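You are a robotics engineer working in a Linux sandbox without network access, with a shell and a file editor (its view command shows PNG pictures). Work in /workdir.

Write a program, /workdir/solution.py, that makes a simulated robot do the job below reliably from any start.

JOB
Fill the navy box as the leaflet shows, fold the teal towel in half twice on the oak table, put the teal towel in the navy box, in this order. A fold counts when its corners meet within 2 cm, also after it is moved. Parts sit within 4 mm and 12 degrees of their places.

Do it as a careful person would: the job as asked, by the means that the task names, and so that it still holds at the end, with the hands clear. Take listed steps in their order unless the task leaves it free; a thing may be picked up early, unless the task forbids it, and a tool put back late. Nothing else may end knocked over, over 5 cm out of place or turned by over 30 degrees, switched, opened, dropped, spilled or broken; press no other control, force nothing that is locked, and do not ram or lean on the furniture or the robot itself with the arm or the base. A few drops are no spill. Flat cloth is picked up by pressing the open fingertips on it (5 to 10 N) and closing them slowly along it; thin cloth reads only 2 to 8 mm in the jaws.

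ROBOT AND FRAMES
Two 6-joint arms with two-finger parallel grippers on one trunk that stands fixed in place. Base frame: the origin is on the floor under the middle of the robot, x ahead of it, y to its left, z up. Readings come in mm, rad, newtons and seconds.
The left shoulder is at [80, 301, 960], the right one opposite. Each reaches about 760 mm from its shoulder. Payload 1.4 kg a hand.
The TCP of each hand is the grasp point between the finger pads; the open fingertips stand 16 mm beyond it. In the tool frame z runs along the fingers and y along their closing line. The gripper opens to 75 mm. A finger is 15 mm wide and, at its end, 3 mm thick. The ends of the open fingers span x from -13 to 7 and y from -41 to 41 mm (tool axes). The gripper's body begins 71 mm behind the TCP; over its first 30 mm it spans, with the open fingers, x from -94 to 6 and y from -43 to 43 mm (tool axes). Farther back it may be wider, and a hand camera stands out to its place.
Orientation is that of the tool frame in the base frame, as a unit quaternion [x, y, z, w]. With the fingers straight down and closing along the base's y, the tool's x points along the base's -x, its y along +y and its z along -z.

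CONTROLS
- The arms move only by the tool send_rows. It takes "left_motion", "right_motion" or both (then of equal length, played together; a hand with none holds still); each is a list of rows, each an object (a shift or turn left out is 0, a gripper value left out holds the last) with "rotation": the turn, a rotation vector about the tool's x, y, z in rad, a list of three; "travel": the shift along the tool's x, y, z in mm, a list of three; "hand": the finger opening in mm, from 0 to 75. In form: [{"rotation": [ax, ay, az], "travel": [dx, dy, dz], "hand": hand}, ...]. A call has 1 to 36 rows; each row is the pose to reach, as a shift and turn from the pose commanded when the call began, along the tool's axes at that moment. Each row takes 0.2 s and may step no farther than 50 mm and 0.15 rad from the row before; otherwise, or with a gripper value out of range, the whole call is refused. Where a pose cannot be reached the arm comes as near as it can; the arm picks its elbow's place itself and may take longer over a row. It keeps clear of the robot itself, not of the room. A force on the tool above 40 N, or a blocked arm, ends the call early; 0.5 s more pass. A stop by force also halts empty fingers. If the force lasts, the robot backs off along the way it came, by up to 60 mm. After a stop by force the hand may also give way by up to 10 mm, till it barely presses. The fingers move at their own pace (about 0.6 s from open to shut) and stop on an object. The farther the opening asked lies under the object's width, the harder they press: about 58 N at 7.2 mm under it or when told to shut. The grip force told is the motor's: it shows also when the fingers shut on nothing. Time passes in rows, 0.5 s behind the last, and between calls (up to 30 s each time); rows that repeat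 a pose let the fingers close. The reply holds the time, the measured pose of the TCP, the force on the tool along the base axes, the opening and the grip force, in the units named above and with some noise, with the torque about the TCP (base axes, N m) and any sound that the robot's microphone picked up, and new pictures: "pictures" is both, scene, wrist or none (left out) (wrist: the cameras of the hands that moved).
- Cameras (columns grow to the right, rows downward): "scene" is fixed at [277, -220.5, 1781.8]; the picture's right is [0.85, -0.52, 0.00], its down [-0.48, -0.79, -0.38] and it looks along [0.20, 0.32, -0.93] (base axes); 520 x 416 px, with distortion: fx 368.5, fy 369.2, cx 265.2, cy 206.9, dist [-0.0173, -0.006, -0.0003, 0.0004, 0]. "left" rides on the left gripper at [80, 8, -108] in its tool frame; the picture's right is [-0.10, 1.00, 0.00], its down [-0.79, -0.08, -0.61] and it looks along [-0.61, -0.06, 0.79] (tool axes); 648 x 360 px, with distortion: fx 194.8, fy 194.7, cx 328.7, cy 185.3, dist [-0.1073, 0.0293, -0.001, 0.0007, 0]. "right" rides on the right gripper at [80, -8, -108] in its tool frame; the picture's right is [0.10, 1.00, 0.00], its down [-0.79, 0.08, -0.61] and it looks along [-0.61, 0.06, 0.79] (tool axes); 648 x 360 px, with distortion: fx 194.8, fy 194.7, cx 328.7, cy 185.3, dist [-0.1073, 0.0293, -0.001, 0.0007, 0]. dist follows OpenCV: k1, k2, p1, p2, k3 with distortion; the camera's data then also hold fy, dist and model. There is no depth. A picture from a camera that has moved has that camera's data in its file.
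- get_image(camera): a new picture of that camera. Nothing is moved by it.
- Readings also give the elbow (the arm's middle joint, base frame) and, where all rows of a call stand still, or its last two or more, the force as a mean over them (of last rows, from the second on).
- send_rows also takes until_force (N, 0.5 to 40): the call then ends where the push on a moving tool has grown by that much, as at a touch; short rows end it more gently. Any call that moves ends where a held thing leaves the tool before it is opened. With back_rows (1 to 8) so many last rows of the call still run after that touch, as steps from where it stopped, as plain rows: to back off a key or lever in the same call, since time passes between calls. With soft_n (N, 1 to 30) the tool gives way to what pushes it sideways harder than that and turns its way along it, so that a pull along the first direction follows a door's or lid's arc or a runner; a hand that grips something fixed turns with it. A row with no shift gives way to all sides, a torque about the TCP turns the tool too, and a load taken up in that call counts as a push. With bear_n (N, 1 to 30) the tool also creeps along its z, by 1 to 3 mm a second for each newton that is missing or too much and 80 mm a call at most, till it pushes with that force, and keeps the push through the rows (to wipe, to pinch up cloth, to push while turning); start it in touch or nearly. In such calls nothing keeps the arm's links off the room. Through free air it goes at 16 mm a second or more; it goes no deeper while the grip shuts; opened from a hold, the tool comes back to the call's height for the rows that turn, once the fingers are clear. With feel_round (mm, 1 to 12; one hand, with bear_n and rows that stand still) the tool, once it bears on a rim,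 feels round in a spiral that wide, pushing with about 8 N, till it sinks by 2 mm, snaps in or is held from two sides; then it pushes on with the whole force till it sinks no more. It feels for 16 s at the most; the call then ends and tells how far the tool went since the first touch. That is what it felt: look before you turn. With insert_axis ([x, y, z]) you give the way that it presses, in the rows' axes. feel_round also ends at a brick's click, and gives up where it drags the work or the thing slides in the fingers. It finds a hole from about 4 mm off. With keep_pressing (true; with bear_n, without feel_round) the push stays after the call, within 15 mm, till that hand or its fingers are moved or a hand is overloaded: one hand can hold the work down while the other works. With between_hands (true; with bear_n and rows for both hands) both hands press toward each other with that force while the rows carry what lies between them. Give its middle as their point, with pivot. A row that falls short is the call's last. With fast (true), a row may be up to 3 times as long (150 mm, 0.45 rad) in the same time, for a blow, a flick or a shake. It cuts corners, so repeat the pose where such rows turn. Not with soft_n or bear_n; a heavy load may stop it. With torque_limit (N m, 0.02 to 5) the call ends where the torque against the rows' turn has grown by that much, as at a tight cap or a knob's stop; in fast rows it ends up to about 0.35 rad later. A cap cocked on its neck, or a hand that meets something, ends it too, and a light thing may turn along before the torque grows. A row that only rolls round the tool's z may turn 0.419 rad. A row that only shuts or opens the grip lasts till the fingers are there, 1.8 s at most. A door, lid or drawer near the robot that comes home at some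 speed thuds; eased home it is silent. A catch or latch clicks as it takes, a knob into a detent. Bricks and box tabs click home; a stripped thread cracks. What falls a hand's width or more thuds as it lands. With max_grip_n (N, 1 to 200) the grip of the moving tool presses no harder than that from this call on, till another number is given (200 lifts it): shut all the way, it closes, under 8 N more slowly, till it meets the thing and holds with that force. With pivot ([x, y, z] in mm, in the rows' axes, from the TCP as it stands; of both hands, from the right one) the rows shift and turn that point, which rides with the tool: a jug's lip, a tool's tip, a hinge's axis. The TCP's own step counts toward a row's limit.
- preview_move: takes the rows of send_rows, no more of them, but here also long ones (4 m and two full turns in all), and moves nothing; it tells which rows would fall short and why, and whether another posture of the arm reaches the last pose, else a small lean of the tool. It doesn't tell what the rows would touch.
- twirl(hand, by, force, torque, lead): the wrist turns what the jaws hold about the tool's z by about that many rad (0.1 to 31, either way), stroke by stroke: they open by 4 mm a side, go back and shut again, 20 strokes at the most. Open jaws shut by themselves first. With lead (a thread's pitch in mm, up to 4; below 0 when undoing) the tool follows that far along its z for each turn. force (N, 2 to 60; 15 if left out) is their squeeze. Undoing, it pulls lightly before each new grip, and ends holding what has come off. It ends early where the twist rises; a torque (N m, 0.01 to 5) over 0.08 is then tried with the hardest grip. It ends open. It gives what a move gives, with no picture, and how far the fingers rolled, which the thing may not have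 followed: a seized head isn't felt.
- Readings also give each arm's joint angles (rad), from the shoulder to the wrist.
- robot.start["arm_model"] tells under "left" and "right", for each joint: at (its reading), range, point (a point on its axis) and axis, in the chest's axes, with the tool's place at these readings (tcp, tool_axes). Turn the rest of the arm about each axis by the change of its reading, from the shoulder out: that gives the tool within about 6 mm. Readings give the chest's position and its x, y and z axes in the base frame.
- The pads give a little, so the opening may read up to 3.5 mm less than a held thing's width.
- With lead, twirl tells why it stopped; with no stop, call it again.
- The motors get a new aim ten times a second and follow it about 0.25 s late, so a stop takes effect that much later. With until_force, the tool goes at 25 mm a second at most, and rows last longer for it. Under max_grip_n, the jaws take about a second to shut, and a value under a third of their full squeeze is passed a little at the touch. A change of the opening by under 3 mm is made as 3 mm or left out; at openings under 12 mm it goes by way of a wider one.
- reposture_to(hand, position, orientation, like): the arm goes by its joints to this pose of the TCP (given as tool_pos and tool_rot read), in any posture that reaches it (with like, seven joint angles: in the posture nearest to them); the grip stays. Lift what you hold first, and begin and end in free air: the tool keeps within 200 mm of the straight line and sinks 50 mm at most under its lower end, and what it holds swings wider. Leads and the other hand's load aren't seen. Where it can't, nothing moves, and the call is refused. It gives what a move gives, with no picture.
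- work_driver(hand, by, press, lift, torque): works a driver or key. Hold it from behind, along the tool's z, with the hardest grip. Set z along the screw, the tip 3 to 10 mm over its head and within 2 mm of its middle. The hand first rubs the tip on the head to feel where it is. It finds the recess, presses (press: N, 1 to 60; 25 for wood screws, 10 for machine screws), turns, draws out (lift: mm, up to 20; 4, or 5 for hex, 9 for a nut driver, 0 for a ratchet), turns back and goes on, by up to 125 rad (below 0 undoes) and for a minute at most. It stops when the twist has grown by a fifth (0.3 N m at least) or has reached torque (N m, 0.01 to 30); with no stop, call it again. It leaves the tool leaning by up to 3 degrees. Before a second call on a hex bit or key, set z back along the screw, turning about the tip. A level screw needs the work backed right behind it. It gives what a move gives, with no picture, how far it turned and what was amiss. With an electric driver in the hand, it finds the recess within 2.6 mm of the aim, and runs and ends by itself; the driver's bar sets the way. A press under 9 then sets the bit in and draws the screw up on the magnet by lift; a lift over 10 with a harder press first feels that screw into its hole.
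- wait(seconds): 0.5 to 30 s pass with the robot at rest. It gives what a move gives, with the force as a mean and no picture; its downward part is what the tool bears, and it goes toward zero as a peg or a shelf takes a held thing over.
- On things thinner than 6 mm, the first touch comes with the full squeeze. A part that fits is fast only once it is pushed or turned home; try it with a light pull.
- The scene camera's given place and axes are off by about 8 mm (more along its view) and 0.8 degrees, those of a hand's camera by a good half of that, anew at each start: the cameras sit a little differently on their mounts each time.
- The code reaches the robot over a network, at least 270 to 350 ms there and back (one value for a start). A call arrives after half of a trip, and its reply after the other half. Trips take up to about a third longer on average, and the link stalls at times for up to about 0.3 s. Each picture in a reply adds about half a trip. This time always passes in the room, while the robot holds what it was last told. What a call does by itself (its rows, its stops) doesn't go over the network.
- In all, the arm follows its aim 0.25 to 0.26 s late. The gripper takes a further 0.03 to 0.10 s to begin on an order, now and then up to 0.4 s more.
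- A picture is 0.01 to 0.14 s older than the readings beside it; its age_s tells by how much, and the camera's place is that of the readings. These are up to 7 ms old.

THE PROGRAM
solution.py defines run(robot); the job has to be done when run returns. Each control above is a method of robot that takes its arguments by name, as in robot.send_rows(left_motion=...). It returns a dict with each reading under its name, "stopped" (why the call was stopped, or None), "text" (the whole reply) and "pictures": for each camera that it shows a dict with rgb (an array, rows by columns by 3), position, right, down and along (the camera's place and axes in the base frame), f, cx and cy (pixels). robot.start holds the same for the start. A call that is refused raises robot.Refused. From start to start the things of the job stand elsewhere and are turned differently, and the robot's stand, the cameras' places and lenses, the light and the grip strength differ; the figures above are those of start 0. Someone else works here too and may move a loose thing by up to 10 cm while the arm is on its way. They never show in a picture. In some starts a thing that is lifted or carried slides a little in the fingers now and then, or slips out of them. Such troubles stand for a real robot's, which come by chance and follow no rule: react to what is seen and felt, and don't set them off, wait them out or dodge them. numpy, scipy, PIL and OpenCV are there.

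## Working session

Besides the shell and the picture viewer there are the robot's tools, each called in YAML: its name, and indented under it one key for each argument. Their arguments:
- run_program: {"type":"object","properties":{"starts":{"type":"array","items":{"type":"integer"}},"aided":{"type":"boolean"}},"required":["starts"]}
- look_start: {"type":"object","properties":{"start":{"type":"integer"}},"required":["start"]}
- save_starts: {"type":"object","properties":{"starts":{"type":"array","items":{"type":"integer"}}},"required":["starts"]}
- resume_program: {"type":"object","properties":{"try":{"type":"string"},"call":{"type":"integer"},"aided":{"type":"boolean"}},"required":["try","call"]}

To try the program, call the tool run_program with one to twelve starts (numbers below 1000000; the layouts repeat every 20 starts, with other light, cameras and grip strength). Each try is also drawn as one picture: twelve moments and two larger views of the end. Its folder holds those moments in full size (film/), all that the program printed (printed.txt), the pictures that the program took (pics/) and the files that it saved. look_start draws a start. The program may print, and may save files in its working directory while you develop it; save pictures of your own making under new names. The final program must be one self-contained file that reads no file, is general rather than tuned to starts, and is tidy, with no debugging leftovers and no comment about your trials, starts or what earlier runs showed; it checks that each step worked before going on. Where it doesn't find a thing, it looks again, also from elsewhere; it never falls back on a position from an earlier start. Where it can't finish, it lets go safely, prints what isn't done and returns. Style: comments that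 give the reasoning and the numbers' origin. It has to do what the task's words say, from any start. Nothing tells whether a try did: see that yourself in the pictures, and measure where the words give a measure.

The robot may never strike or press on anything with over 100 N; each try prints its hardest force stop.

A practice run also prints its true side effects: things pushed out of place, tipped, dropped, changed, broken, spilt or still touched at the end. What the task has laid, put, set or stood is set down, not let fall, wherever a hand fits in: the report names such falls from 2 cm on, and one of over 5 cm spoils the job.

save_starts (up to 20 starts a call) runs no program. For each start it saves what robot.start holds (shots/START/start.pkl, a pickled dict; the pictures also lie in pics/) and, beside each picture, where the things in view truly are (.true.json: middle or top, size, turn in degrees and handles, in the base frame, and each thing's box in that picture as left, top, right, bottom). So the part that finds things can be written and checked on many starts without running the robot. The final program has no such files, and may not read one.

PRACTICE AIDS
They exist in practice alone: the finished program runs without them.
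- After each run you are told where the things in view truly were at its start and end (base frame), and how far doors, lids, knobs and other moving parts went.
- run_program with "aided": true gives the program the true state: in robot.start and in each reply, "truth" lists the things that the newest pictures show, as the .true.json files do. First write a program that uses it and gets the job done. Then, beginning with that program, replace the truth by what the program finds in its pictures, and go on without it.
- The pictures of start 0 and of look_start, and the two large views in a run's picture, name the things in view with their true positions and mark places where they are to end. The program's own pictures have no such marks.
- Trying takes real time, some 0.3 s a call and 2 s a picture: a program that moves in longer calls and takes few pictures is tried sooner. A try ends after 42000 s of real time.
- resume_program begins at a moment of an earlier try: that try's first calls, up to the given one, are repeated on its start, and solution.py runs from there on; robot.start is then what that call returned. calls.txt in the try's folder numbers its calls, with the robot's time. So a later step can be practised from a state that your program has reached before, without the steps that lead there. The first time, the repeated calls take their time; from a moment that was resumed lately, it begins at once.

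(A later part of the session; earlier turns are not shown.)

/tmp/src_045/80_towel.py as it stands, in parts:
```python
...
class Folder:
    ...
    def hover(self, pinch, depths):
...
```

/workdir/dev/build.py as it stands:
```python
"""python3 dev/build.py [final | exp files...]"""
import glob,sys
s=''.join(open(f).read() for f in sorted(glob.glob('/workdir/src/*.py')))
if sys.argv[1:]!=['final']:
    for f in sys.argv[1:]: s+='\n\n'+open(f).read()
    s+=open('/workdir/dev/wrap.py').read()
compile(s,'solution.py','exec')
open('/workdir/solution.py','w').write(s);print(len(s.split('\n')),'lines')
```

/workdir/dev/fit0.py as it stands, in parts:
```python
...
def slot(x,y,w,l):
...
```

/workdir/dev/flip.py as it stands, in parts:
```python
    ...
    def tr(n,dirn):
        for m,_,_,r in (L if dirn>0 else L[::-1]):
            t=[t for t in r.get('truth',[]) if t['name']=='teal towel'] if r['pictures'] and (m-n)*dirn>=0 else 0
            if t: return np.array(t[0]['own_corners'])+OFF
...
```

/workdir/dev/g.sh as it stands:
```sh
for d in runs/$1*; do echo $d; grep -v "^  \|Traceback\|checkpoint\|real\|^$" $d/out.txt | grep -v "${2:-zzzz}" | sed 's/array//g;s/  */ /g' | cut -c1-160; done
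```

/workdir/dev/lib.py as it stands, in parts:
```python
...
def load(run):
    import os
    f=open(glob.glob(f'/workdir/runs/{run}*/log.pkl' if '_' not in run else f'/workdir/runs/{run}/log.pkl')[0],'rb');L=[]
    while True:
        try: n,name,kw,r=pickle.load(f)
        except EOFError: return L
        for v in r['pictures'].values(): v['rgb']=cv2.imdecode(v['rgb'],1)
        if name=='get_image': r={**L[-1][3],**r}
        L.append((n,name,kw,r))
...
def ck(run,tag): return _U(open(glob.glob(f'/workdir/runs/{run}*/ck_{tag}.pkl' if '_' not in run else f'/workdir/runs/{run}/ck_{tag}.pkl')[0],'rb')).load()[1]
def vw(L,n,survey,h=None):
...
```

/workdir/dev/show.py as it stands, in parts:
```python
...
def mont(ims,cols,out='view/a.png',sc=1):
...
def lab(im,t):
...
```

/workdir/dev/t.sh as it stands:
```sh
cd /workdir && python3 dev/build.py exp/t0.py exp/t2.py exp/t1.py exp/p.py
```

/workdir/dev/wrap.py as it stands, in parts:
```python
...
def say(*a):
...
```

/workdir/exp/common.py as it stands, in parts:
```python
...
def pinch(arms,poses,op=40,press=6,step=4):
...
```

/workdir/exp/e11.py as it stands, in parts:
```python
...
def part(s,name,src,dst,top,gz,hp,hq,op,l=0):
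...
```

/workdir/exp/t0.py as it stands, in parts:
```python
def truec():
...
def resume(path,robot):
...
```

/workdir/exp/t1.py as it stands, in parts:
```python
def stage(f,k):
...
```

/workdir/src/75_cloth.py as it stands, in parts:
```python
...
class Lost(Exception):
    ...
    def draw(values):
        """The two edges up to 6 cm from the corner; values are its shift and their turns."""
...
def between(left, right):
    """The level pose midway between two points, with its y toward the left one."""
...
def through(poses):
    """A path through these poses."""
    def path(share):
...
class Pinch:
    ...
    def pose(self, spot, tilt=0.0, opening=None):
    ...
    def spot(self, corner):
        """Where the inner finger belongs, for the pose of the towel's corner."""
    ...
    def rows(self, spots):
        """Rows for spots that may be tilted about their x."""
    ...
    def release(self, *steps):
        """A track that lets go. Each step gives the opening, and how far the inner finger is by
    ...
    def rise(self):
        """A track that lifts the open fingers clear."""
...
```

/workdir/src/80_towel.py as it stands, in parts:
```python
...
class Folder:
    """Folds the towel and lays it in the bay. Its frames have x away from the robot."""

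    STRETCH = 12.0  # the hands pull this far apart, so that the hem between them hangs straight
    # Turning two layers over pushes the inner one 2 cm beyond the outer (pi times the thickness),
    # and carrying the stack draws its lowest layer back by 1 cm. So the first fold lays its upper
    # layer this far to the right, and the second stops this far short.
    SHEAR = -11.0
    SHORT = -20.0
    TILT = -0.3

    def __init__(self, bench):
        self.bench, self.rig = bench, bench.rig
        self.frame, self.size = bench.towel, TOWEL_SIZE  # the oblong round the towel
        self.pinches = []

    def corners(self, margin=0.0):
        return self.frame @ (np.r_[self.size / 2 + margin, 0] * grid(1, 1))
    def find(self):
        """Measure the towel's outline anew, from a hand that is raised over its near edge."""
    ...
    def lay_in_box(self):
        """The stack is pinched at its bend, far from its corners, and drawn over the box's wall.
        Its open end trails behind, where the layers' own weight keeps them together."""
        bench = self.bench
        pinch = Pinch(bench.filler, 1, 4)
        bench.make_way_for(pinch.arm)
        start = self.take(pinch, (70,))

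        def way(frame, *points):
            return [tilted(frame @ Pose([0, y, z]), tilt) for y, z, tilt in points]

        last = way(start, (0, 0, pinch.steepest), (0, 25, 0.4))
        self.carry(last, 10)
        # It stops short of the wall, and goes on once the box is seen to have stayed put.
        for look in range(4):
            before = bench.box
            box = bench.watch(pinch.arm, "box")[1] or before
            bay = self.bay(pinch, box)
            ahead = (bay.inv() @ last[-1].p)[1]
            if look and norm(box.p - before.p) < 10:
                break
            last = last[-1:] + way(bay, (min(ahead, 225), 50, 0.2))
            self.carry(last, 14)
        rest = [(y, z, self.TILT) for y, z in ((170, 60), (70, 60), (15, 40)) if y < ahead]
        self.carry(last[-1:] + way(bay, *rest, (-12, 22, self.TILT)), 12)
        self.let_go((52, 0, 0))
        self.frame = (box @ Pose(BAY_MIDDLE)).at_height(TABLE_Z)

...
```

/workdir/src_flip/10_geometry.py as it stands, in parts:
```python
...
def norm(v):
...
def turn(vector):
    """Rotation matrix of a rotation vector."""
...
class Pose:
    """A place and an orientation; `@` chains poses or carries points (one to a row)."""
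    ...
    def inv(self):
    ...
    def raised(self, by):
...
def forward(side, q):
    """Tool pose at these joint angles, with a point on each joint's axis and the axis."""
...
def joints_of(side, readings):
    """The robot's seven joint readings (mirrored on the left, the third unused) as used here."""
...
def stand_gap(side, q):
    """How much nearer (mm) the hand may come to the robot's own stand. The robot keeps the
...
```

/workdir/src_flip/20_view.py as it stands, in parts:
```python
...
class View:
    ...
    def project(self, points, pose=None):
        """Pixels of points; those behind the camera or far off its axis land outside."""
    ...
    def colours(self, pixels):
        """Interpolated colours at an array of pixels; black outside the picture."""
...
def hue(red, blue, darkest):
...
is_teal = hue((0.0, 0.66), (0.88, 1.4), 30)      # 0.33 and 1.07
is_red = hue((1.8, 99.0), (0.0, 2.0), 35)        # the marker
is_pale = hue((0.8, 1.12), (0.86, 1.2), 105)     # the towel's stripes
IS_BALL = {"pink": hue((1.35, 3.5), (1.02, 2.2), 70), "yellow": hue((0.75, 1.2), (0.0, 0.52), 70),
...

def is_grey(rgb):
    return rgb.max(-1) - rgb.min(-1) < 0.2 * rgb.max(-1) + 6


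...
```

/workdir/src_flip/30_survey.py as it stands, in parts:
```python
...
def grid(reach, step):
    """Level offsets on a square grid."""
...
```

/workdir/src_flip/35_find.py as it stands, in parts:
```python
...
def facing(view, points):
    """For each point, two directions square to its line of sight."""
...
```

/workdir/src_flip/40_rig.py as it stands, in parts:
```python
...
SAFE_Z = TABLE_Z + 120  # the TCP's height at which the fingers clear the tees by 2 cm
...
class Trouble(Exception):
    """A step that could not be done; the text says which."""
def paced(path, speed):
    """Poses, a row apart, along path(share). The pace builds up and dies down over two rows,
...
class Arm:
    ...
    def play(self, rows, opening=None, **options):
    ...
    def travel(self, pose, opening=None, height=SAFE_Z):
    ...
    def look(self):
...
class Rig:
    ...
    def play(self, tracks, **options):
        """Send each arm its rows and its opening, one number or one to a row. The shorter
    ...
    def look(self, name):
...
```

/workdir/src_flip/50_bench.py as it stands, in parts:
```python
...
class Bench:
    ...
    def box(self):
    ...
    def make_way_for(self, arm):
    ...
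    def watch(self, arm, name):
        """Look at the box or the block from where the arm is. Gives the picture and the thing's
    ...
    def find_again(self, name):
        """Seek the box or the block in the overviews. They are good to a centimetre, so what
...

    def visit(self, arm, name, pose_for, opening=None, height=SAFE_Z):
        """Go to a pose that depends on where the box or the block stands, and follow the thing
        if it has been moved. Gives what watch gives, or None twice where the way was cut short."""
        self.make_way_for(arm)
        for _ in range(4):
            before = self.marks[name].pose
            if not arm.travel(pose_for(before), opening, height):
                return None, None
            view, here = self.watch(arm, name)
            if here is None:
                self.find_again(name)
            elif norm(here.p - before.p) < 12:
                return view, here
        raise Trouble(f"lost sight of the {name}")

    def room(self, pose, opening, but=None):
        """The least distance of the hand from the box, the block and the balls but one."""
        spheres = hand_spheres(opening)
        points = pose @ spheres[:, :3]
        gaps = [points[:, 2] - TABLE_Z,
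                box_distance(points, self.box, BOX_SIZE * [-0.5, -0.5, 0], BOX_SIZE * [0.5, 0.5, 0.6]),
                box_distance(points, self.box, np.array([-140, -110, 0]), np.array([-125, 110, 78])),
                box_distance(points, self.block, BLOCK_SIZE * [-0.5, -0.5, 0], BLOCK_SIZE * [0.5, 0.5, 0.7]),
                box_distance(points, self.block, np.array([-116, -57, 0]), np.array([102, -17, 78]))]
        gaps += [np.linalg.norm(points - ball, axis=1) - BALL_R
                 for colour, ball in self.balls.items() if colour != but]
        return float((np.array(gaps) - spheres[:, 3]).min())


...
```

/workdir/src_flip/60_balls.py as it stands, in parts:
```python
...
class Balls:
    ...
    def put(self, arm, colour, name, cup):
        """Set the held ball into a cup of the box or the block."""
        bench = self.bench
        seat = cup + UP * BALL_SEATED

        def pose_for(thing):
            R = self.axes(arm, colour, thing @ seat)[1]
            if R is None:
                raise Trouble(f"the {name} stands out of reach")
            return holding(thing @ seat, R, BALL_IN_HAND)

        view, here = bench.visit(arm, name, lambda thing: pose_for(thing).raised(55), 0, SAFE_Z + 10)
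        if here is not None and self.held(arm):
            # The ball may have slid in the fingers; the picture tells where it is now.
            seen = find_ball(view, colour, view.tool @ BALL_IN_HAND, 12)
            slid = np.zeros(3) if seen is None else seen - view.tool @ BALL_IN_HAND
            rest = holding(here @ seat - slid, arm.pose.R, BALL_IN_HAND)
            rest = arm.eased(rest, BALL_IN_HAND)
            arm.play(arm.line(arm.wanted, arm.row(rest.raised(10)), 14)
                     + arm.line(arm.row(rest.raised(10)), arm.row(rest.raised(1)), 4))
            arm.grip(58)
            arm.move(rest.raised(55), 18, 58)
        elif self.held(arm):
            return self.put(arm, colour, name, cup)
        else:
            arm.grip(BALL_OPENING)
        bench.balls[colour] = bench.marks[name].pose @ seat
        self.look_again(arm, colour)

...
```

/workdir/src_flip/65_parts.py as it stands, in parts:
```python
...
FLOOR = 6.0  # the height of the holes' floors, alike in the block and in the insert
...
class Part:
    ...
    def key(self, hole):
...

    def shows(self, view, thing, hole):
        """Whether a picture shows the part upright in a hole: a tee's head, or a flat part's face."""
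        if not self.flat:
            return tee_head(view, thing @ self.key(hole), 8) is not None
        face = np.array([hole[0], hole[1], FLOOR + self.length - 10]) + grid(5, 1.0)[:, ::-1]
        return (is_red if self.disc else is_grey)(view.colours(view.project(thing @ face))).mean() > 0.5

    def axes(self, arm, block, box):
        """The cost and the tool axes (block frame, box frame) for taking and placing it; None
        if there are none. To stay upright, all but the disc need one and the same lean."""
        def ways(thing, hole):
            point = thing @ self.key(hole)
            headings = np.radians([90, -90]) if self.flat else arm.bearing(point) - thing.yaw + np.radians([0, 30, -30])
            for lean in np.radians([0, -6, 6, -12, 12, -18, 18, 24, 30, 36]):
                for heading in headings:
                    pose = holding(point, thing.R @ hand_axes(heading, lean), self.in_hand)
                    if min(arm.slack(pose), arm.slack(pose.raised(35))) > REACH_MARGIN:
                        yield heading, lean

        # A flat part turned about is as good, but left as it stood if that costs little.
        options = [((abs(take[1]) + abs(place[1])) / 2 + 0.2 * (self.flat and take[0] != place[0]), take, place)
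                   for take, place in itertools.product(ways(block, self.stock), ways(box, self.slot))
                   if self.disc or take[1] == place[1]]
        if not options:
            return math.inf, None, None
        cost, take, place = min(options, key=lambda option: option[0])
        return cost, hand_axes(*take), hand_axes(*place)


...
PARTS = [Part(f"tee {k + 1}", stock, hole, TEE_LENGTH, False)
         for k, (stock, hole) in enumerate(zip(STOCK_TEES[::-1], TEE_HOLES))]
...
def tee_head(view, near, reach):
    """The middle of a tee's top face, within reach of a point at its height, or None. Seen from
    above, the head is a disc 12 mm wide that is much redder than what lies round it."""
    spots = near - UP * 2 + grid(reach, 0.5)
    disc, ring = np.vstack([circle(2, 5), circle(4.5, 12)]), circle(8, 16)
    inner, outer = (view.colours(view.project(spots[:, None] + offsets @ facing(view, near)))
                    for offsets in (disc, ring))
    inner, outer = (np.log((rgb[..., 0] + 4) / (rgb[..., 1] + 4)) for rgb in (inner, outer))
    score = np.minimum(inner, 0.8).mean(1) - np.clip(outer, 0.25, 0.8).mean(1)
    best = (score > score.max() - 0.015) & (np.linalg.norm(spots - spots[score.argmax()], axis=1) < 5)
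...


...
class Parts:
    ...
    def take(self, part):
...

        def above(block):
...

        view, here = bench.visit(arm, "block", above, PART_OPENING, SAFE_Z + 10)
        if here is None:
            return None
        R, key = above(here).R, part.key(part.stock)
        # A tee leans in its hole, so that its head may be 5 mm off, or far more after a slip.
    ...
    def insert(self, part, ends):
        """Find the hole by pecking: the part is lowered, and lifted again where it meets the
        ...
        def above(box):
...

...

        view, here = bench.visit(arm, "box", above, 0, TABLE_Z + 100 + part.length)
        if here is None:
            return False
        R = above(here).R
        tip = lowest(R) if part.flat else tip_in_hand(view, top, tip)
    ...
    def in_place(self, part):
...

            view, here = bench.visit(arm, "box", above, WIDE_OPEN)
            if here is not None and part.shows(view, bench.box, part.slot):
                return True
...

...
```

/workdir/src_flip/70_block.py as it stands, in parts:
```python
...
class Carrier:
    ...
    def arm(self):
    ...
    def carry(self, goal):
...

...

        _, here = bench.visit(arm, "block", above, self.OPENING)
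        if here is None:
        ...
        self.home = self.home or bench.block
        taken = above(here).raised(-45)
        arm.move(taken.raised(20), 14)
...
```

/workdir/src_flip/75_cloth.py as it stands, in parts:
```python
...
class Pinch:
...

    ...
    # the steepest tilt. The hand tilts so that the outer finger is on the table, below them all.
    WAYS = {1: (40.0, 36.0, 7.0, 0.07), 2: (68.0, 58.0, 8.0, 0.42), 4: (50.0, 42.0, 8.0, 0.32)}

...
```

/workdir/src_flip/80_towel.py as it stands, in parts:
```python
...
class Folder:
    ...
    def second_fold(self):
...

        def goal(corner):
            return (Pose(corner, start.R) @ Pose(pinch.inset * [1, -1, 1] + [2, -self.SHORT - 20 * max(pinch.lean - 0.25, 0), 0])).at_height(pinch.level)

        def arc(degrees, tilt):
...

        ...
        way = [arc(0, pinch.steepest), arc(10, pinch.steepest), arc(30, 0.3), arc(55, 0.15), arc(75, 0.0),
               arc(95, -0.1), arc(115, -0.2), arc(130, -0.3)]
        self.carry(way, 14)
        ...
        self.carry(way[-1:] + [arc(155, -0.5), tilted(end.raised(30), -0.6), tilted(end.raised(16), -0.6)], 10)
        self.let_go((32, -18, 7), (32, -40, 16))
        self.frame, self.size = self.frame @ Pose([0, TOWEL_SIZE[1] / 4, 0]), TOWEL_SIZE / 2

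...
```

resume_program:
  try: "058_start6"
  call: 286
  aided: true

```text
start 6: the program ran to its end; ended at 622 s after 38 calls; force stops 0; side effects: none; picture: runs/069_start6/film.png
truly, at the start (base frame, mm): white gift ball middle [732.0, 383.0, 761.0], turned -121.0 degrees; yellow gift ball middle [488.0, 523.0, 761.0], turned -53.0 degrees; pink gift ball middle [414.0, 453.0, 761.0], turned 97.0 degrees; orange golf tee middle [369.0, 295.0, 781.0], turned -90.0 degrees; orange golf tee middle [404.0, 296.0, 781.0], turned -90.0 degrees; orange golf tee middle [440.0, 296.0, 781.0], turned -90.0 degrees; orange golf tee middle [476.0, 296.0, 781.0], turned -90.0 degrees; silver pitch repairer middle [524.0, 295.0, 782.0], turned -90.0 degrees; red ball marker middle [574.0, 295.0, 766.0], turned -90.0 degrees; teal towel middle [514.0, 6.0, 743.0], its own corners [[382.0, 212.0, 743.0], [360.0, -168.0, 743.0], [637.0, -194.0, 743.0], [659.0, 185.0, 745.0]], 100% lying open; oak table top [640.0, 0.0, 740.0], turned -90.0 degrees; navy box top [561.0, -335.0, 746.0], turned -90.0 degrees; wooden stock block middle [475.0, 332.0, 751.0], turned -90.0 degrees; navy box middle [500.0, -335.0, 757.0], turned -90.0 degrees
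truly, at the end (base frame, mm): white gift ball middle [427.0, -260.0, 777.0], turned 110.0 degrees; yellow gift ball middle [427.0, -335.0, 777.0], turned 150.0 degrees; pink gift ball middle [427.0, -410.0, 777.0], turned -83.0 degrees; orange golf tee middle [369.0, -326.0, 781.0], turned -136.0 degrees; orange golf tee middle [369.0, -295.0, 781.0], turned -127.0 degrees; orange golf tee middle [369.0, -263.0, 781.0], turned -105.0 degrees; orange golf tee middle [368.0, -233.0, 781.0], turned -107.0 degrees; silver pitch repairer middle [367.0, -368.0, 782.0], turned -90.0 degrees; red ball marker middle [367.0, -422.0, 766.0], turned -90.0 degrees; teal towel middle [565.0, -346.0, 759.0], its own corners [[482.0, -266.0, 761.0], [496.0, -270.0, 749.0], [496.0, -249.0, 750.0], [500.0, -261.0, 759.0]], 28% lying open; oak table top [640.0, 0.0, 740.0], turned -90.0 degrees; navy box top [561.0, -335.0, 746.0], turned -90.0 degrees; navy box middle [500.0, -335.0, 757.0], turned -90.0 degrees; wooden stock block middle [477.0, 459.0, 751.0], turned -89.0 degrees
```

```bash
cd /workdir && sh dev/g.sh 069; python3 dev/pics.py 069 3 0.55 lr 290-308
```

```text
runs/069_start6
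[295 562] take l 2 inset [70. 7.] tip [68. 7.] op 9.1 F 11.0 0.20/0.0
[297 564] op 9.1 [[-67,146,8],[-60,-155,8],[-53,-167,3],[-64,141,3]] top75
[299 568] op 9.1 [[-55,21,31],[-42,-18,16],[-35,-20,3],[-32,7,21]] top218
[301 571] op 9.1 [[-56,100,15],[-46,85,3],[-35,114,3],[-33,102,11]] top139
[303 575] op 9.1 [[-60,156,16],[-52,144,3],[-41,173,3],[-38,160,12]] top60
[307 582] STAGE 1 [148. 195.] 2nd[-22,-4] 3rd[-13,-17] top[-2,12] z[4,-9,-9] ** 31
[315 601] take r 4 inset [68. 38.] tip [75. 42.] op 8.8 F 8.0 0.20/0.0
[324 621] STAGE 2 [164. 195.] 2nd[-18,-5] 3rd[-4,-9] top[-4,12] z[2,-10,-9] ** 22 bay[ 5. -3.]
```

View /workdir/view/a.png

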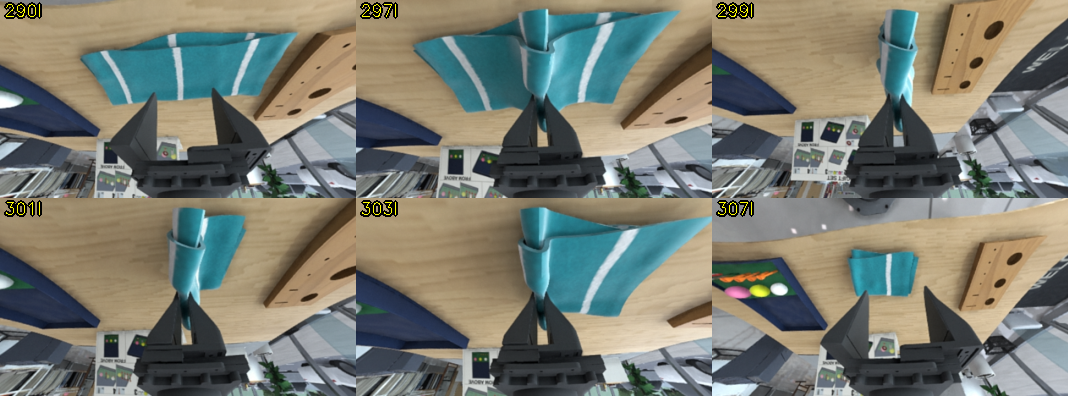

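```bash
cd /workdir; cp -r src src_ridge; cp src_flip/75_cloth.py src_flip/80_towel.py src/; sed -i 's/4: (50.0, 42.0, 8.0, 0.32)/4: (54.0, 40.0, 8.0, 0.32)/' src/75_cloth.py; cat > dev/mid.py <<'E'
from lib import *
ims=[]
for run in sys.argv[1:]:
    run=run.replace('_','_start');n0=int([l for l in open(f'/workdir/runs/{run}/out.txt') if ' 2 inset' in l][-1][1:].split()[0])
    r=[x for x in load(run) if x[0]>=n0 and x[1]=='get_image'][0][3]
    im=list(r['pictures'].values())[0]['rgb'][0:230,190:450,::-1].astype(np.float32);im=np.clip(im*130/im.mean(),0,255).astype(np.uint8)
    ims.append(lab(im,run.replace('start','')))
mont(ims,4)
E
python3 dev/mid.py 068_23 068_35 067_20 066_6 068_21 068_22 068_26 068_28 068_39 068_0 068_17 067_17; python3 dev/flip.py 068 | cut -c10-
```

```text
0 R [-6,14] bite [56,61] skid [6,-16] 6.5 5.2 seen None end [50,-38,20] moved [-1,-13] 3rd [-14,5] top [-11,2]
17 R [-10,15] bite [55,54] skid [3,-15] 6.0 5.5 seen None end [46,-47,20] moved [0,-9] 3rd [-20,-10] top [-9,-11]
21 R [-6,14] bite [55,56] skid [8,-16] 8.1 7.4 seen [-6,-11] end [53,-47,21] moved [-2,-18] 3rd [-1,10] top [4,5]
22 R [3,12] bite [54,64] skid [6,-19] 6.5 5.2 seen [1,-1] end [66,-33,20] moved [0,-9] 3rd [4,7] top [0,2]
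23 R [-9,14] bite [52,57] skid [7,-22] 7.4 6.5 seen [-6,-13] end [54,-50,19] moved [-5,-24] 3rd [-2,23] top [3,14]
24 R [1,12] bite [64,46] skid [4,-13] 7.0 6.2 seen [-1,-2] end [53,-46,19] moved [-2,-9] 3rd [0,6] top [4,6]
26 R [-5,14] bite [52,61] skid [7,-17] 6.7 5.2 seen [-5,-5] end [55,-40,19] moved [-3,-16] 3rd [-5,9] top [2,6]
28 R [-4,13] bite [53,55] skid [6,-9] 8.3 7.8 seen [-1,1] end [59,-36,20] moved [-2,-7] 3rd [-2,4] top [1,4]
33 R [-7,14] bite [60,57] skid [5,-5] 8.3 7.4 seen [1,12] end [62,-27,20] moved [0,0] 3rd [5,14] top [7,5]
35 R [-7,12] bite [52,55] skid [7,-17] 10.2 8.4 seen [-4,-15] end [56,-50,20] moved [-4,-21] 3rd [1,27] top [3,9]
37 R [-8,13] bite [53,57] skid [3,-15] 6.1 5.8 seen [-6,-3] end [55,-44,19] moved [-3,-10] 3rd [-6,-1] top [3,-1]
39 R [-1,13] bite [58,57] skid [6,-13] 6.2 5.9 seen [2,1] end [60,-35,19] moved [-1,-6] 3rd [0,1] top [3,0]
```

View /workdir/view/a.png

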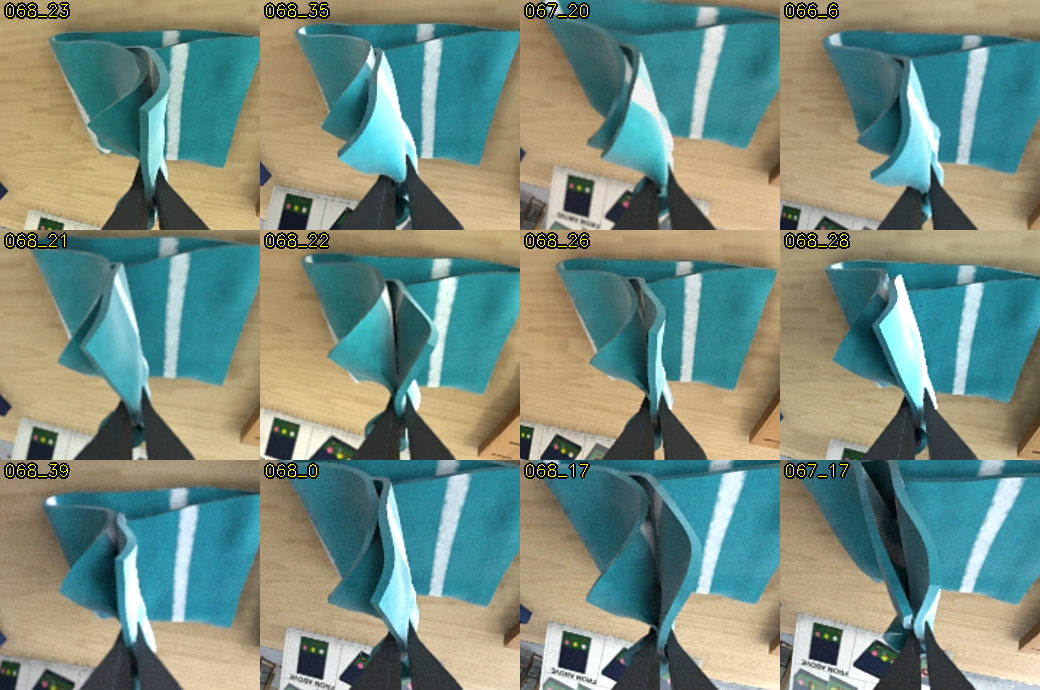

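```bash
cd /workdir && cat > exp/p.py <<'E'
def film(arm,rows,ops,step):
    for k in range(0,len(rows),step):
        arm.play(rows[k:k+step],ops if np.isscalar(ops) else ops[k:k+step]);arm.look();C=truec()
        say(' op',arm.opening,'tip',np.round(arm.pose@[6,arm.opening/2,16]-C[3]),'3rd',np.round(C[1]-C[3]),'top',np.round(C[2]-C[3]))
_carry=Folder.carry;N=[0]
def carry(f,poses,speed,*a):
    N[0]+=1
    if N[0]!=2: return _carry(f,poses,speed,*a)
    p=f.pinches[0];film(p.arm,p.rows(paced(through(poses),speed)),0,3)
def let_go(f,*steps):
    p=f.pinches[0];rows,ops=p.release(*steps);film(p.arm,rows,ops,2);f.rig.play({p.arm:p.rise()});p.arm.look();f.pinches=[]
def run(robot):
    f=resume('058_start6/ck_t1',robot);f.find();Folder.carry=carry;Folder.let_go=let_go;stage(f,1)
E
sh dev/t.sh
```

```text
2448 lines
```

resume_program:
  try: "058_start6"
  call: 286
  aided: true

```text
start 6: the program ran to its end; ended at 591 s after 32 calls; force stops 0; side effects: none; picture: runs/070_start6/film.png
truly, at the start (base frame, mm): white gift ball middle [732.0, 383.0, 761.0], turned -121.0 degrees; yellow gift ball middle [488.0, 523.0, 761.0], turned -53.0 degrees; pink gift ball middle [414.0, 453.0, 761.0], turned 97.0 degrees; orange golf tee middle [369.0, 295.0, 781.0], turned -90.0 degrees; orange golf tee middle [404.0, 296.0, 781.0], turned -90.0 degrees; orange golf tee middle [440.0, 296.0, 781.0], turned -90.0 degrees; orange golf tee middle [476.0, 296.0, 781.0], turned -90.0 degrees; silver pitch repairer middle [524.0, 295.0, 782.0], turned -90.0 degrees; red ball marker middle [574.0, 295.0, 766.0], turned -90.0 degrees; teal towel middle [514.0, 6.0, 743.0], its own corners [[382.0, 212.0, 743.0], [360.0, -168.0, 743.0], [637.0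, -194.0, 743.0], [659.0, 185.0, 745.0]], 100% lying open; oak table top [640.0, 0.0, 740.0], turned -90.0 degrees; navy box top [561.0, -335.0, 746.0], turned -90.0 degrees; wooden stock block middle [475.0, 332.0, 751.0], turned -90.0 degrees; navy box middle [500.0, -335.0, 757.0], turned -90.0 degrees
truly, at the end (base frame, mm): white gift ball middle [427.0, -260.0, 777.0], turned 110.0 degrees; yellow gift ball middle [427.0, -335.0, 777.0], turned 150.0 degrees; pink gift ball middle [427.0, -410.0, 777.0], turned -82.0 degrees; orange golf tee middle [369.0, -326.0, 781.0], turned -136.0 degrees; orange golf tee middle [369.0, -295.0, 781.0], turned -127.0 degrees; orange golf tee middle [369.0, -263.0, 781.0], turned -105.0 degrees; orange golf tee middle [368.0, -233.0, 781.0], turned -107.0 degrees; silver pitch repairer middle [367.0, -368.0, 782.0], turned -90.0 degrees; red ball marker middle [367.0, -422.0, 766.0], turned -90.0 degrees; teal towel middle [410.0, 240.0, 753.0], its own corners [[344.0, 331.0, 748.0], [343.0, 334.0, 761.0], [349.0, 326.0, 764.0], [347.0, 324.0, 743.0]], 27% lying open; oak table top [640.0, 0.0, 740.0], turned -90.0 degrees; navy box top [561.0, -335.0, 746.0], turned -90.0 degrees; wooden stock block middle [477.0, 459.0, 751.0], turned -89.0 degrees; navy box middle [500.0, -335.0, 757.0], turned -90.0 degrees
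```

```bash
cd /workdir && sh dev/g.sh 070; python3 dev/pics.py 070 5 0.8 l 298-317 crop=200,0,470,250
```

```text
runs/070_start6
[296 565] take l 2 inset [57. 60.] tip [62. 40.] op 8.6 F 8.0 0.25/0.0
[300 572] op 6.7 tip [ 50. -58. 81.] 3rd [ 15. -85. 113.] top [ 25. -96. 102.]
[302 574] op 6.7 tip [ 54. -42. 57.] 3rd [ 17. -64. 94.] top [ 28. -78. 82.]
[304 576] op 6.7 tip [ 54. -29. 35.] 3rd [ 16. -42. 74.] top [ 26. -61. 61.]
[306 578] op 6.7 tip [ 53. -29. 19.] 3rd [ 12. -35. 59.] top [ 22. -59. 45.]
[308 580] op 20.2 tip [ 54. -22. 20.] 3rd [-3. 1. 37.] top [ 12. -38. 56.]
[310 581] op 32.2 tip [ 54. -14. 20.] 3rd [-5. 4. 29.] top [ 2. -3. 33.]
[312 583] op 32.2 tip [54. -4. 24.] 3rd [-5. 7. 25.] top [ 2. 0. 28.]
[314 585] op 32.2 tip [54. 8. 28.] 3rd [-4. 8. 21.] top [ 3. 1. 24.]
[318 590] STAGE 1 [138. 182.] 2nd[-3,7] 3rd[-4,10] top[2,2] z[5,18,21] ** 11
```

View /workdir/view/a.png

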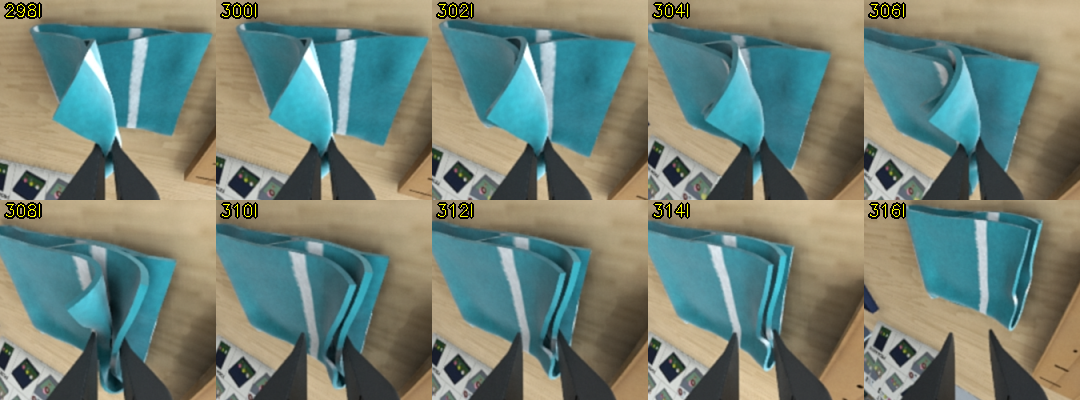

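```bash
cd /workdir; python3 - <<'E'
import sys;sys.path.insert(0,'dev');from ed import *
sub('src/80_towel.py','SHORT = -20.0','SHORT = -16.0','-self.SHORT - 20 * max(pinch.lean - 0.25, 0)','-self.SHORT','TILT = -0.3','TILT = -0.65','SHEAR = -11.0','SHEAR = -10.0',
'arc(130, -0.3)]','arc(130, -0.3) @ Pose(R=turn([0, max(pinch.lean - 0.2, 0), 0]))]','self.let_go((32, -18, 7), (32, -40, 16))','self.let_go((60, -24, 15), (60, -70, 22))',
'''(-12, 22, self.TILT)), 12)
        self.let_go((52, 0, 0))''','''(-12, 22, self.TILT)), 12)
        self.let_go((52, 0, 8))''')
sub('src/75_cloth.py','(54.0, 40.0,','(54.0, 39.0,')
E
cat > dev/x.py <<'E'
from lib import *
ims=[];D=[]
for d in sorted(glob.glob('/workdir/runs/068*')):
    run=d.split('/')[-1];L=load(run);b=ck(run,'parts')[0]
    for l in open(d+'/out.txt'):
        if 'shows' in l:
            v=vw(L,int(l[1:].split()[0]),b.survey);sg=b.marks['box'].spot(v,8);box=v.pose@sg[0].inv();name=l.split('shows ')[1].rsplit(' ',1)[0]
            if 'marker' in l:
                c=v.project(box@[-132,-60,45]).astype(int);ims.append(draw(v,[v.project(box@np.array([p.key(p.slot) for p in PARTS[4:]]))],np.r_[c-[85,50],c+[85,50]],1.5))
            v.rgb=v.rgb.astype(np.float16);D.append((run,name,v,box))
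pickle.dump(D,open('/tmp/insp.pkl','wb'));mont(ims,4)
E
python3 dev/x.py
```

```text
Traceback (most recent call last):
  File "/workdir/dev/x.py", line 7, in <module>
    v=vw(L,int(l[1:].split()[0]),b.survey);sg=b.marks['box'].spot(v,8);box=v.pose@sg[0].inv();name=l.split('shows ')[1].rsplit(' ',1)[0]
                                                                                  ~~^^^
TypeError: 'NoneType' object is not subscriptable
```

View /workdir/view/a.png

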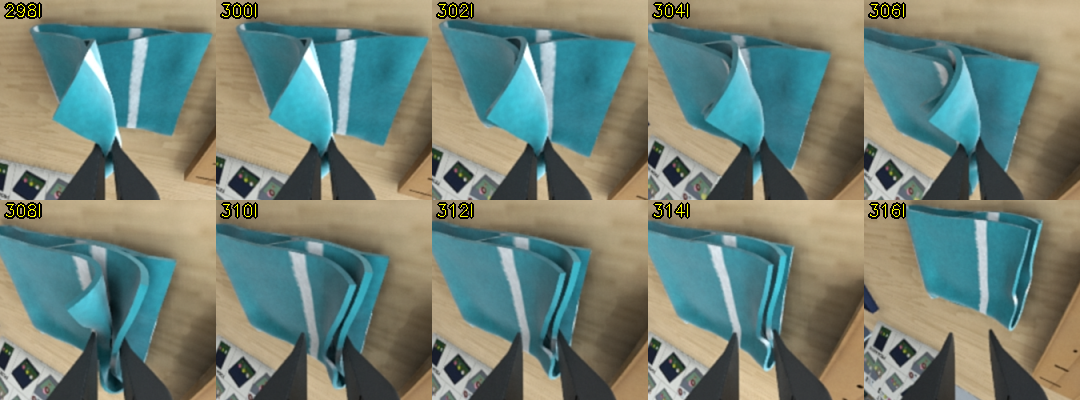

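```bash
cd /workdir && sed -i "s/sg=b.marks\['box'\].spot(v,8);box=v.pose@sg\[0\].inv()/sg=b.marks['box'].spot(v,balls=b.balls.values());box=v.pose@sg[0].inv() if sg else print('nosg',run,l[:9]) or b.box/" dev/x.py; python3 dev/x.py; sed -n '/^class Landmark/,/^class Survey/p' src/30_survey.py
```

```text
class Landmark:
    """A thing with edges of known size, from which a camera can tell where it is."""

    ON_TABLE = np.array([1e-3, 1e-3, 0.1, 30, 30, 0.1])
    ON_CLOTH = np.array([0.02, 0.02, 0.1, 30, 30, 3])

    def __init__(self, edges, pose, sigma=ON_TABLE):
        self.edges, self.sigma = edges, sigma
        self.guess = self.pose = pose

    def spot(self, view, reach=0.0, loose=1.0, balls=()):
        """Find its edges within `reach` of where it is thought to be. Gives the camera's pose
        in its frame and the information on that, or None. `loose` widens the doubt about
        the camera's height and tilt; `balls` hide the cups that they lie in."""
        outline, contrast = self.edges(self.pose.inv() @ view.pose.p)
        outline = outline.placed(self.pose)
        start, reaches = view.pose, (3, 2, 1.5)
        if reach:
            start = best_shift(view, outline, contrast, reach, 8 * (loose - 1)).inv() @ view.pose
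            reaches = (6, 4, 3, 2, 1.5)
        fit = fit_edges(view, lambda twist: outline.drawn(view, start.nudged(twist)),
                        np.repeat([0.012, 5], 3) * loose, contrast, reaches)
        shown = view.inside(outline.drawn(view, start)[0]) & ~view.behind_hand(outline.points)
        for ball in balls:
            shown &= np.linalg.norm(outline.points - ball, axis=1) > BALL_R + 6
        # A chance fit catches under a quarter of the edges that show.
        if fit.used.sum() < max(36, 0.36 * shown.sum()):
            return None
        # Neighbouring edge points share their errors, so they count for less than their number.
        return self.pose.inv() @ start.nudged(fit.values), fit.information / 4


def grid(reach, step):
    """Level offsets on a square grid."""
    line = np.arange(-(reach // step), reach // step + 1) * step
    return np.stack(np.meshgrid(line, line, [0.0], indexing="ij"), -1).reshape(-1, 3)


def best_shift(view, outline, contrast, reach, rise):
    """The shift and level turn (a pose) that lays an outline best on the picture's edges."""
    middle = outline.points.mean(0)
    step = max(2.0, reach / 12)
    best = (-1.0, None)
    for lift in np.arange(-(rise // 12), rise // 12 + 1) * 12:
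        shifts = grid(reach, step)[:, None] + middle + UP * lift
        for angle in np.arange(-3, 4) * 0.04:
            turned = outline.placed(Pose(-about_z(angle) @ middle, about_z(angle)))
            inner, outer = (view.colours(view.project(turned.points + turned.outward * gap + shifts))
                            for gap in (-step - 0.5, step + 0.5))
            strength, fitting = contrast(inner, outer)
            scores = (np.minimum(strength / (outer.max(-1) + 1), 0.4) * fitting).sum(1)
            if scores.max() > best[0]:
                best = (scores.max(), Pose(shifts[scores.argmax(), 0] - about_z(angle) @ middle,
                                           about_z(angle)))
    return best[1]


class Survey:
```

View /workdir/view/a.png

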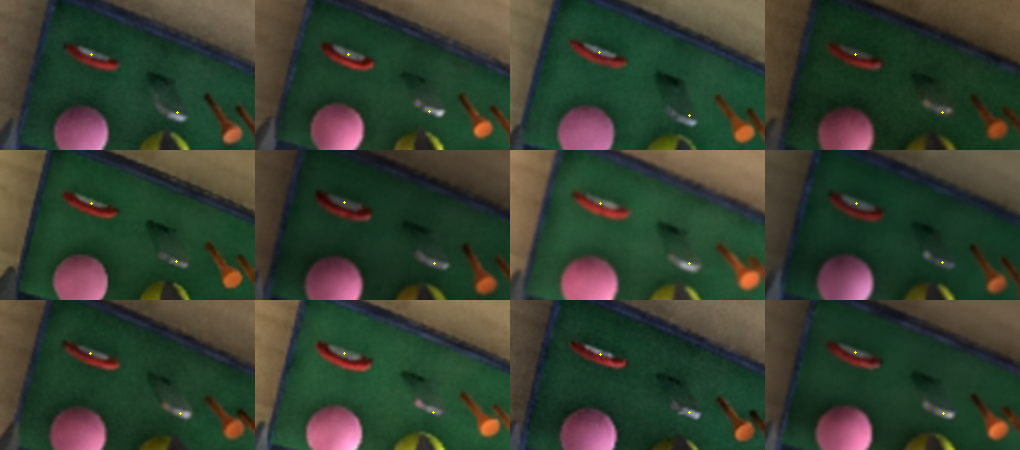

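```bash
cd /workdir && python3 - <<'E'
import sys;sys.path.insert(0,'dev');from ed import *
between('src/65_parts.py','    def shows(self','    def axes(self','''    def shows(self, view, box):
        """Whether a picture shows the part's top where it is when the part stands in the box."""
        top = np.r_[self.slot[:2], FLOOR + self.length]
        if not self.flat:
            return tee_head(view, box @ top, 8) is not None
        # The repairer's faces mirror the insert. Its top edge, like the marker's, is a line that
        # is less green than what lies 7 mm to either side; the part may lean by 6 mm.
        lines = redness(view.colours(view.project(box @ (top + grid(13, 1.0) * [1, 0.5, 0])))).reshape(27, 27)
        ridge = np.median(lines[7:-7] - np.maximum(lines[:-14], lines[14:]), 1)
        self.score = ridge.max()
        return ridge.max() > 0.15

''')
sub('src/65_parts.py','part.shows(view, bench.box, part.slot)','part.shows(view, bench.box)','''    inner, outer = (view.colours(view.project(spots[:, None] + offsets @ facing(view, near)))
                    for offsets in (disc, ring))
    inner, outer = (np.log((rgb[..., 0] + 4) / (rgb[..., 1] + 4)) for rgb in (inner, outer))
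''','''    inner, outer = (redness(view.colours(view.project(spots[:, None] + offsets @ facing(view, near))))
                    for offsets in (disc, ring))
''')
sub('src/20_view.py','is_red = hue((1.8, 99.0), (0.0, 2.0), 35)        # the marker\n','','def is_grey','''def redness(rgb):
    return np.log((rgb[..., 0] + 4) / (rgb[..., 1] + 4))


def is_grey''')
E
cat > dev/x.py <<'E'
from lib import *
D=pickle.load(open('/tmp/insp.pkl','rb'));names=[p.name for p in PARTS]
for p in PARTS[4:]:
    pos=[];neg=[]
    for run,name,v,box in D:
        v.rgb=v.rgb.astype(np.float32);k=names.index(name)-names.index(p.name)
        if -2<=k<=1: p.shows(v,box);(pos if k>=0 else neg).append(p.score)
    print(np.sort(pos)[:6],np.sort(neg)[-6:])
print([sum(PARTS[k].shows(v,box) for run,name,v,box in D if name==names[k-1]) for k in (1,2,3)])
E
python3 dev/x.py; sed -i '/self.score = /d' src/65_parts.py; python3 dev/calls.py 068_start28 right 216 222; python3 dev/pics.py 068_start28 2 1 r 219 224 crop=130,60,530,300
```

```text
[0.32 0.33 0.34 0.36 0.36 0.36] [0.04 0.04 0.04 0.04 0.05 0.05]
[1.35 1.49 1.52 1.56 1.6  1.6 ] [0.05 0.05 0.06 0.06 0.06 0.06]
[0, 0, 0]
216 send_rows 4 [334.3, -267.5, 864.3] F [-1.5, -0.8, -0.2] T [-0.03, 0.0, -0.04] w 75.0 0.0 
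217 get_image {'camera': 'right'}
218 send_rows 18 [475.0, -26.2, 864.3] F [0.9, -0.1, 0.4] T [-0.02, 0.03, 0.03] w 26.5 0.1 
219 get_image {'camera': 'right'}
220 send_rows 28 [474.7, -31.4, 844.5] F [0.1, -0.1, 5.8] T [-0.01, 0.03, -0.07] w 26.2 0.1 
221 send_rows 1 [475.3, -30.9, 844.2] F [-5.6, -3.9, 5.2] T [-0.02, -0.04, -0.03] w 26.2 0.0 
222 send_rows 4 [484.0, -24.7, 869.8] F [-1.8, -0.4, -1.5] T [0.02, -0.03, 0.0] w 26.5 0.0 
```

View /workdir/view/a.png

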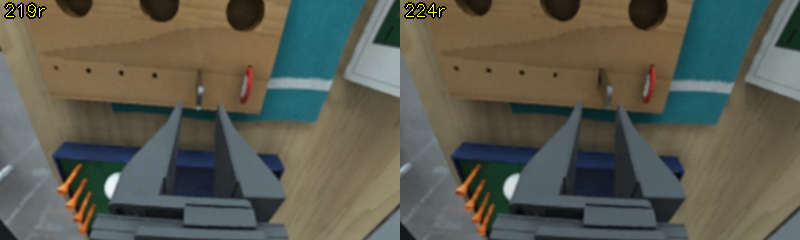

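```bash
cd /workdir && python3 - <<'E'
import sys;sys.path.insert(0,'dev');from ed import *
between('src/50_bench.py','    def visit(','    def room(','''    def visit(self, arm, name, pose_for, opening=None, height=SAFE_Z):
        """Go to a pose that depends on where the box or the block stands, and follow the thing
        if it has been moved. Gives what watch gives and that pose, corrected alike; or nothing
        but None where the way was cut short."""
        self.make_way_for(arm)
        for _ in range(4):
            before = self.marks[name].pose
            pose = pose_for(before)
            if not arm.travel(pose, opening, height):
                return None, None, None
            view, here = self.watch(arm, name)
            if here is None:
                self.find_again(name)
            elif norm(here.p - before.p) < 12:
                return view, here, here @ before.inv() @ pose
        raise Trouble(f"lost sight of the {name}")

''')
sub('src/60_balls.py','view, here = bench.visit','view, here, _ = bench.visit')
sub('src/65_parts.py','view, here = bench.visit(arm, "block"','view, here, hover = bench.visit(arm, "block"','R, key = above(here).R,','R, key = hover.R,',
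'view, here = bench.visit(arm, "box", above, 0','view, here, hover = bench.visit(arm, "box", above, 0','R = above(here).R','R = hover.R','view, here = bench.visit(arm, "box", above, WIDE','view, here, _ = bench.visit(arm, "box", above, WIDE')
sub('src/70_block.py','_, here = bench.visit','_, here, hover = bench.visit','above(here).raised(-45)','hover.raised(-45)')
E
sed -n '/^def stand_gap/,/^def /p' src/10_geometry.py; cat > dev/x.py <<'E'
from lib import *
L=load('068_start24')
for n,name,kw,r in L:
    if n in(91,93,95,100,102,106): q=joints_of('left',r['left_joint angles']);print(n,q,r['left_tool_pos'],round(stand_gap('left',q)),(forward('left',q)[0]@[88,0,-118]).round(),[l[60:] for l in r['text'].split('\n') if 'out of reach' in l])
E
python3 dev/x.py; python3 dev/calls.py 068_start24 right 345 383 | grep -v "get_im" | cut -c1-45 | tr '\n' ' '; python3 dev/pics.py 068_start24 4 0.4 lrs 344-380
```

```text
def stand_gap(side, q):
    """How much nearer (mm) the hand may come to the robot's own stand. The robot keeps the
    camera's bracket 25 cm and the fingers 20 cm ahead of its middle, less above the stand's top."""
    x, y, z = (forward(side, q)[0] @ [[25, 0, -118], [25, -45 if side == "left" else 45, -118], [0, 0, 0]]).T
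    return float(np.maximum(x - [251, 251, 200] + 0.36 * np.maximum(z - 860, 0), np.abs(y) - 560).min())
91 [ 0.76 -0.04  2.54  0.64 -0.03  1.41] [236.6, 400.1, 823.1] 26 [283. 330. 943.] ["w 14 (row 14: the arm would meet the robot's body; short by 5.0 mm and 0.0 rad)"]
93 [ 0.76 -0.04  2.54  0.64 -0.03  1.41] [236.6, 400.1, 823.1] 26 [283. 330. 943.] ["w 1 (row 1: the arm would meet the robot's body; short by 8.0 mm and 0.0 rad)"]
95 [ 0.76 -0.04  2.54  0.64 -0.03  1.41] [236.6, 400.1, 823.1] 26 [283. 330. 943.] ["w 1 (row 1: the arm would meet the robot's body; short by 7.0 mm and 0.0 rad)"]
100 [ 0.64 -0.06  2.58  0.62  0.11  1.54] [233.5, 395.4, 815.6] 29 [290. 313. 924.] ["w 1 (row 1: the arm would meet the robot's body; short by 6.0 mm and 0.017 rad)"]
102 [ 0.64 -0.06  2.58  0.62  0.11  1.54] [233.5, 395.4, 815.6] 29 [290. 313. 924.] ["w 1 (row 1: the arm would meet the robot's body; short by 7.0 mm and 0.017 rad)"]
106 [ 0.48  0.45  2.1   0.94  0.02 -0.13] [232.1, 399.9, 816.1] 23 [191. 388. 957.] []
345 send_rows 0 [217.0, -551.3, 958.4] F [0.2 347 send_rows 10 [336.6, -318.1, 958.1] F [-0 349 send_rows 10 [218.4, -552.3, 959.0] F [-1 350 send_rows 0 [218.4, -552.3, 958.7] F [0.0 352 send_rows 0 [218.4, -552.3, 958.7] F [0.6 354 send_rows 0 [218.4, -552.3, 958.7] F [1.0 355 send_rows 30 [380.4, 201.2, 834.7] F [0.8 357 send_rows 4 [409.4, 209.4, 807.1] F [-1.8 358 send_rows 5 [410.6, 211.7, 807.5] F [-0.2 359 send_rows 6 [415.1, 218.9, 780.0] F [-1.0 360 send_rows 2 [413.9, 218.3, 777.4] F [0.1, 361 send_rows 2 [414.2, 218.5, 776.0] F [0.2, 362 send_rows 5 [416.4, 200.6, 780.1] F [1.1, 363 send_rows 8 [418.7, 199.7, 858.0] F [-0.4 364 send_rows 27 [217.6, -549.5, 958.8] F [-0 365 send_rows 0 [216.4, -549.5, 958.7] F [-0. 367 send_rows 0 [216.5, -549.5, 958.7] F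 [0.5 369 send_rows 10 [336.0, -318.4, 957.8] F [1. 371 send_rows 10 [218.6, -552.9, 959.2] F [0. 372 send_rows 0 [218.5, -553.0, 959.2] F [-0. 374 send_rows 0 [218.5, -553.0, 959.2] F [-0. 376 send_rows 0 [218.5, -552.9, 959.2] F [-0. 377 send_rows 27 [377.6, 186.6, 836.1] F [1.6 379 send_rows 4 [411.9, 184.9, 809.5] F [0.0, 380 send_rows 5 [409.4, 184.1, 806.4] F [1.7, 381 send_rows 6 [408.5, 184.6, 771.2] F [0.2, 382 send_rows 2 [408.1, 183.9, 770.0] F [-0.6 383 send_rows 14 [417.5, 208.8, 769.5] F [-0. 
```

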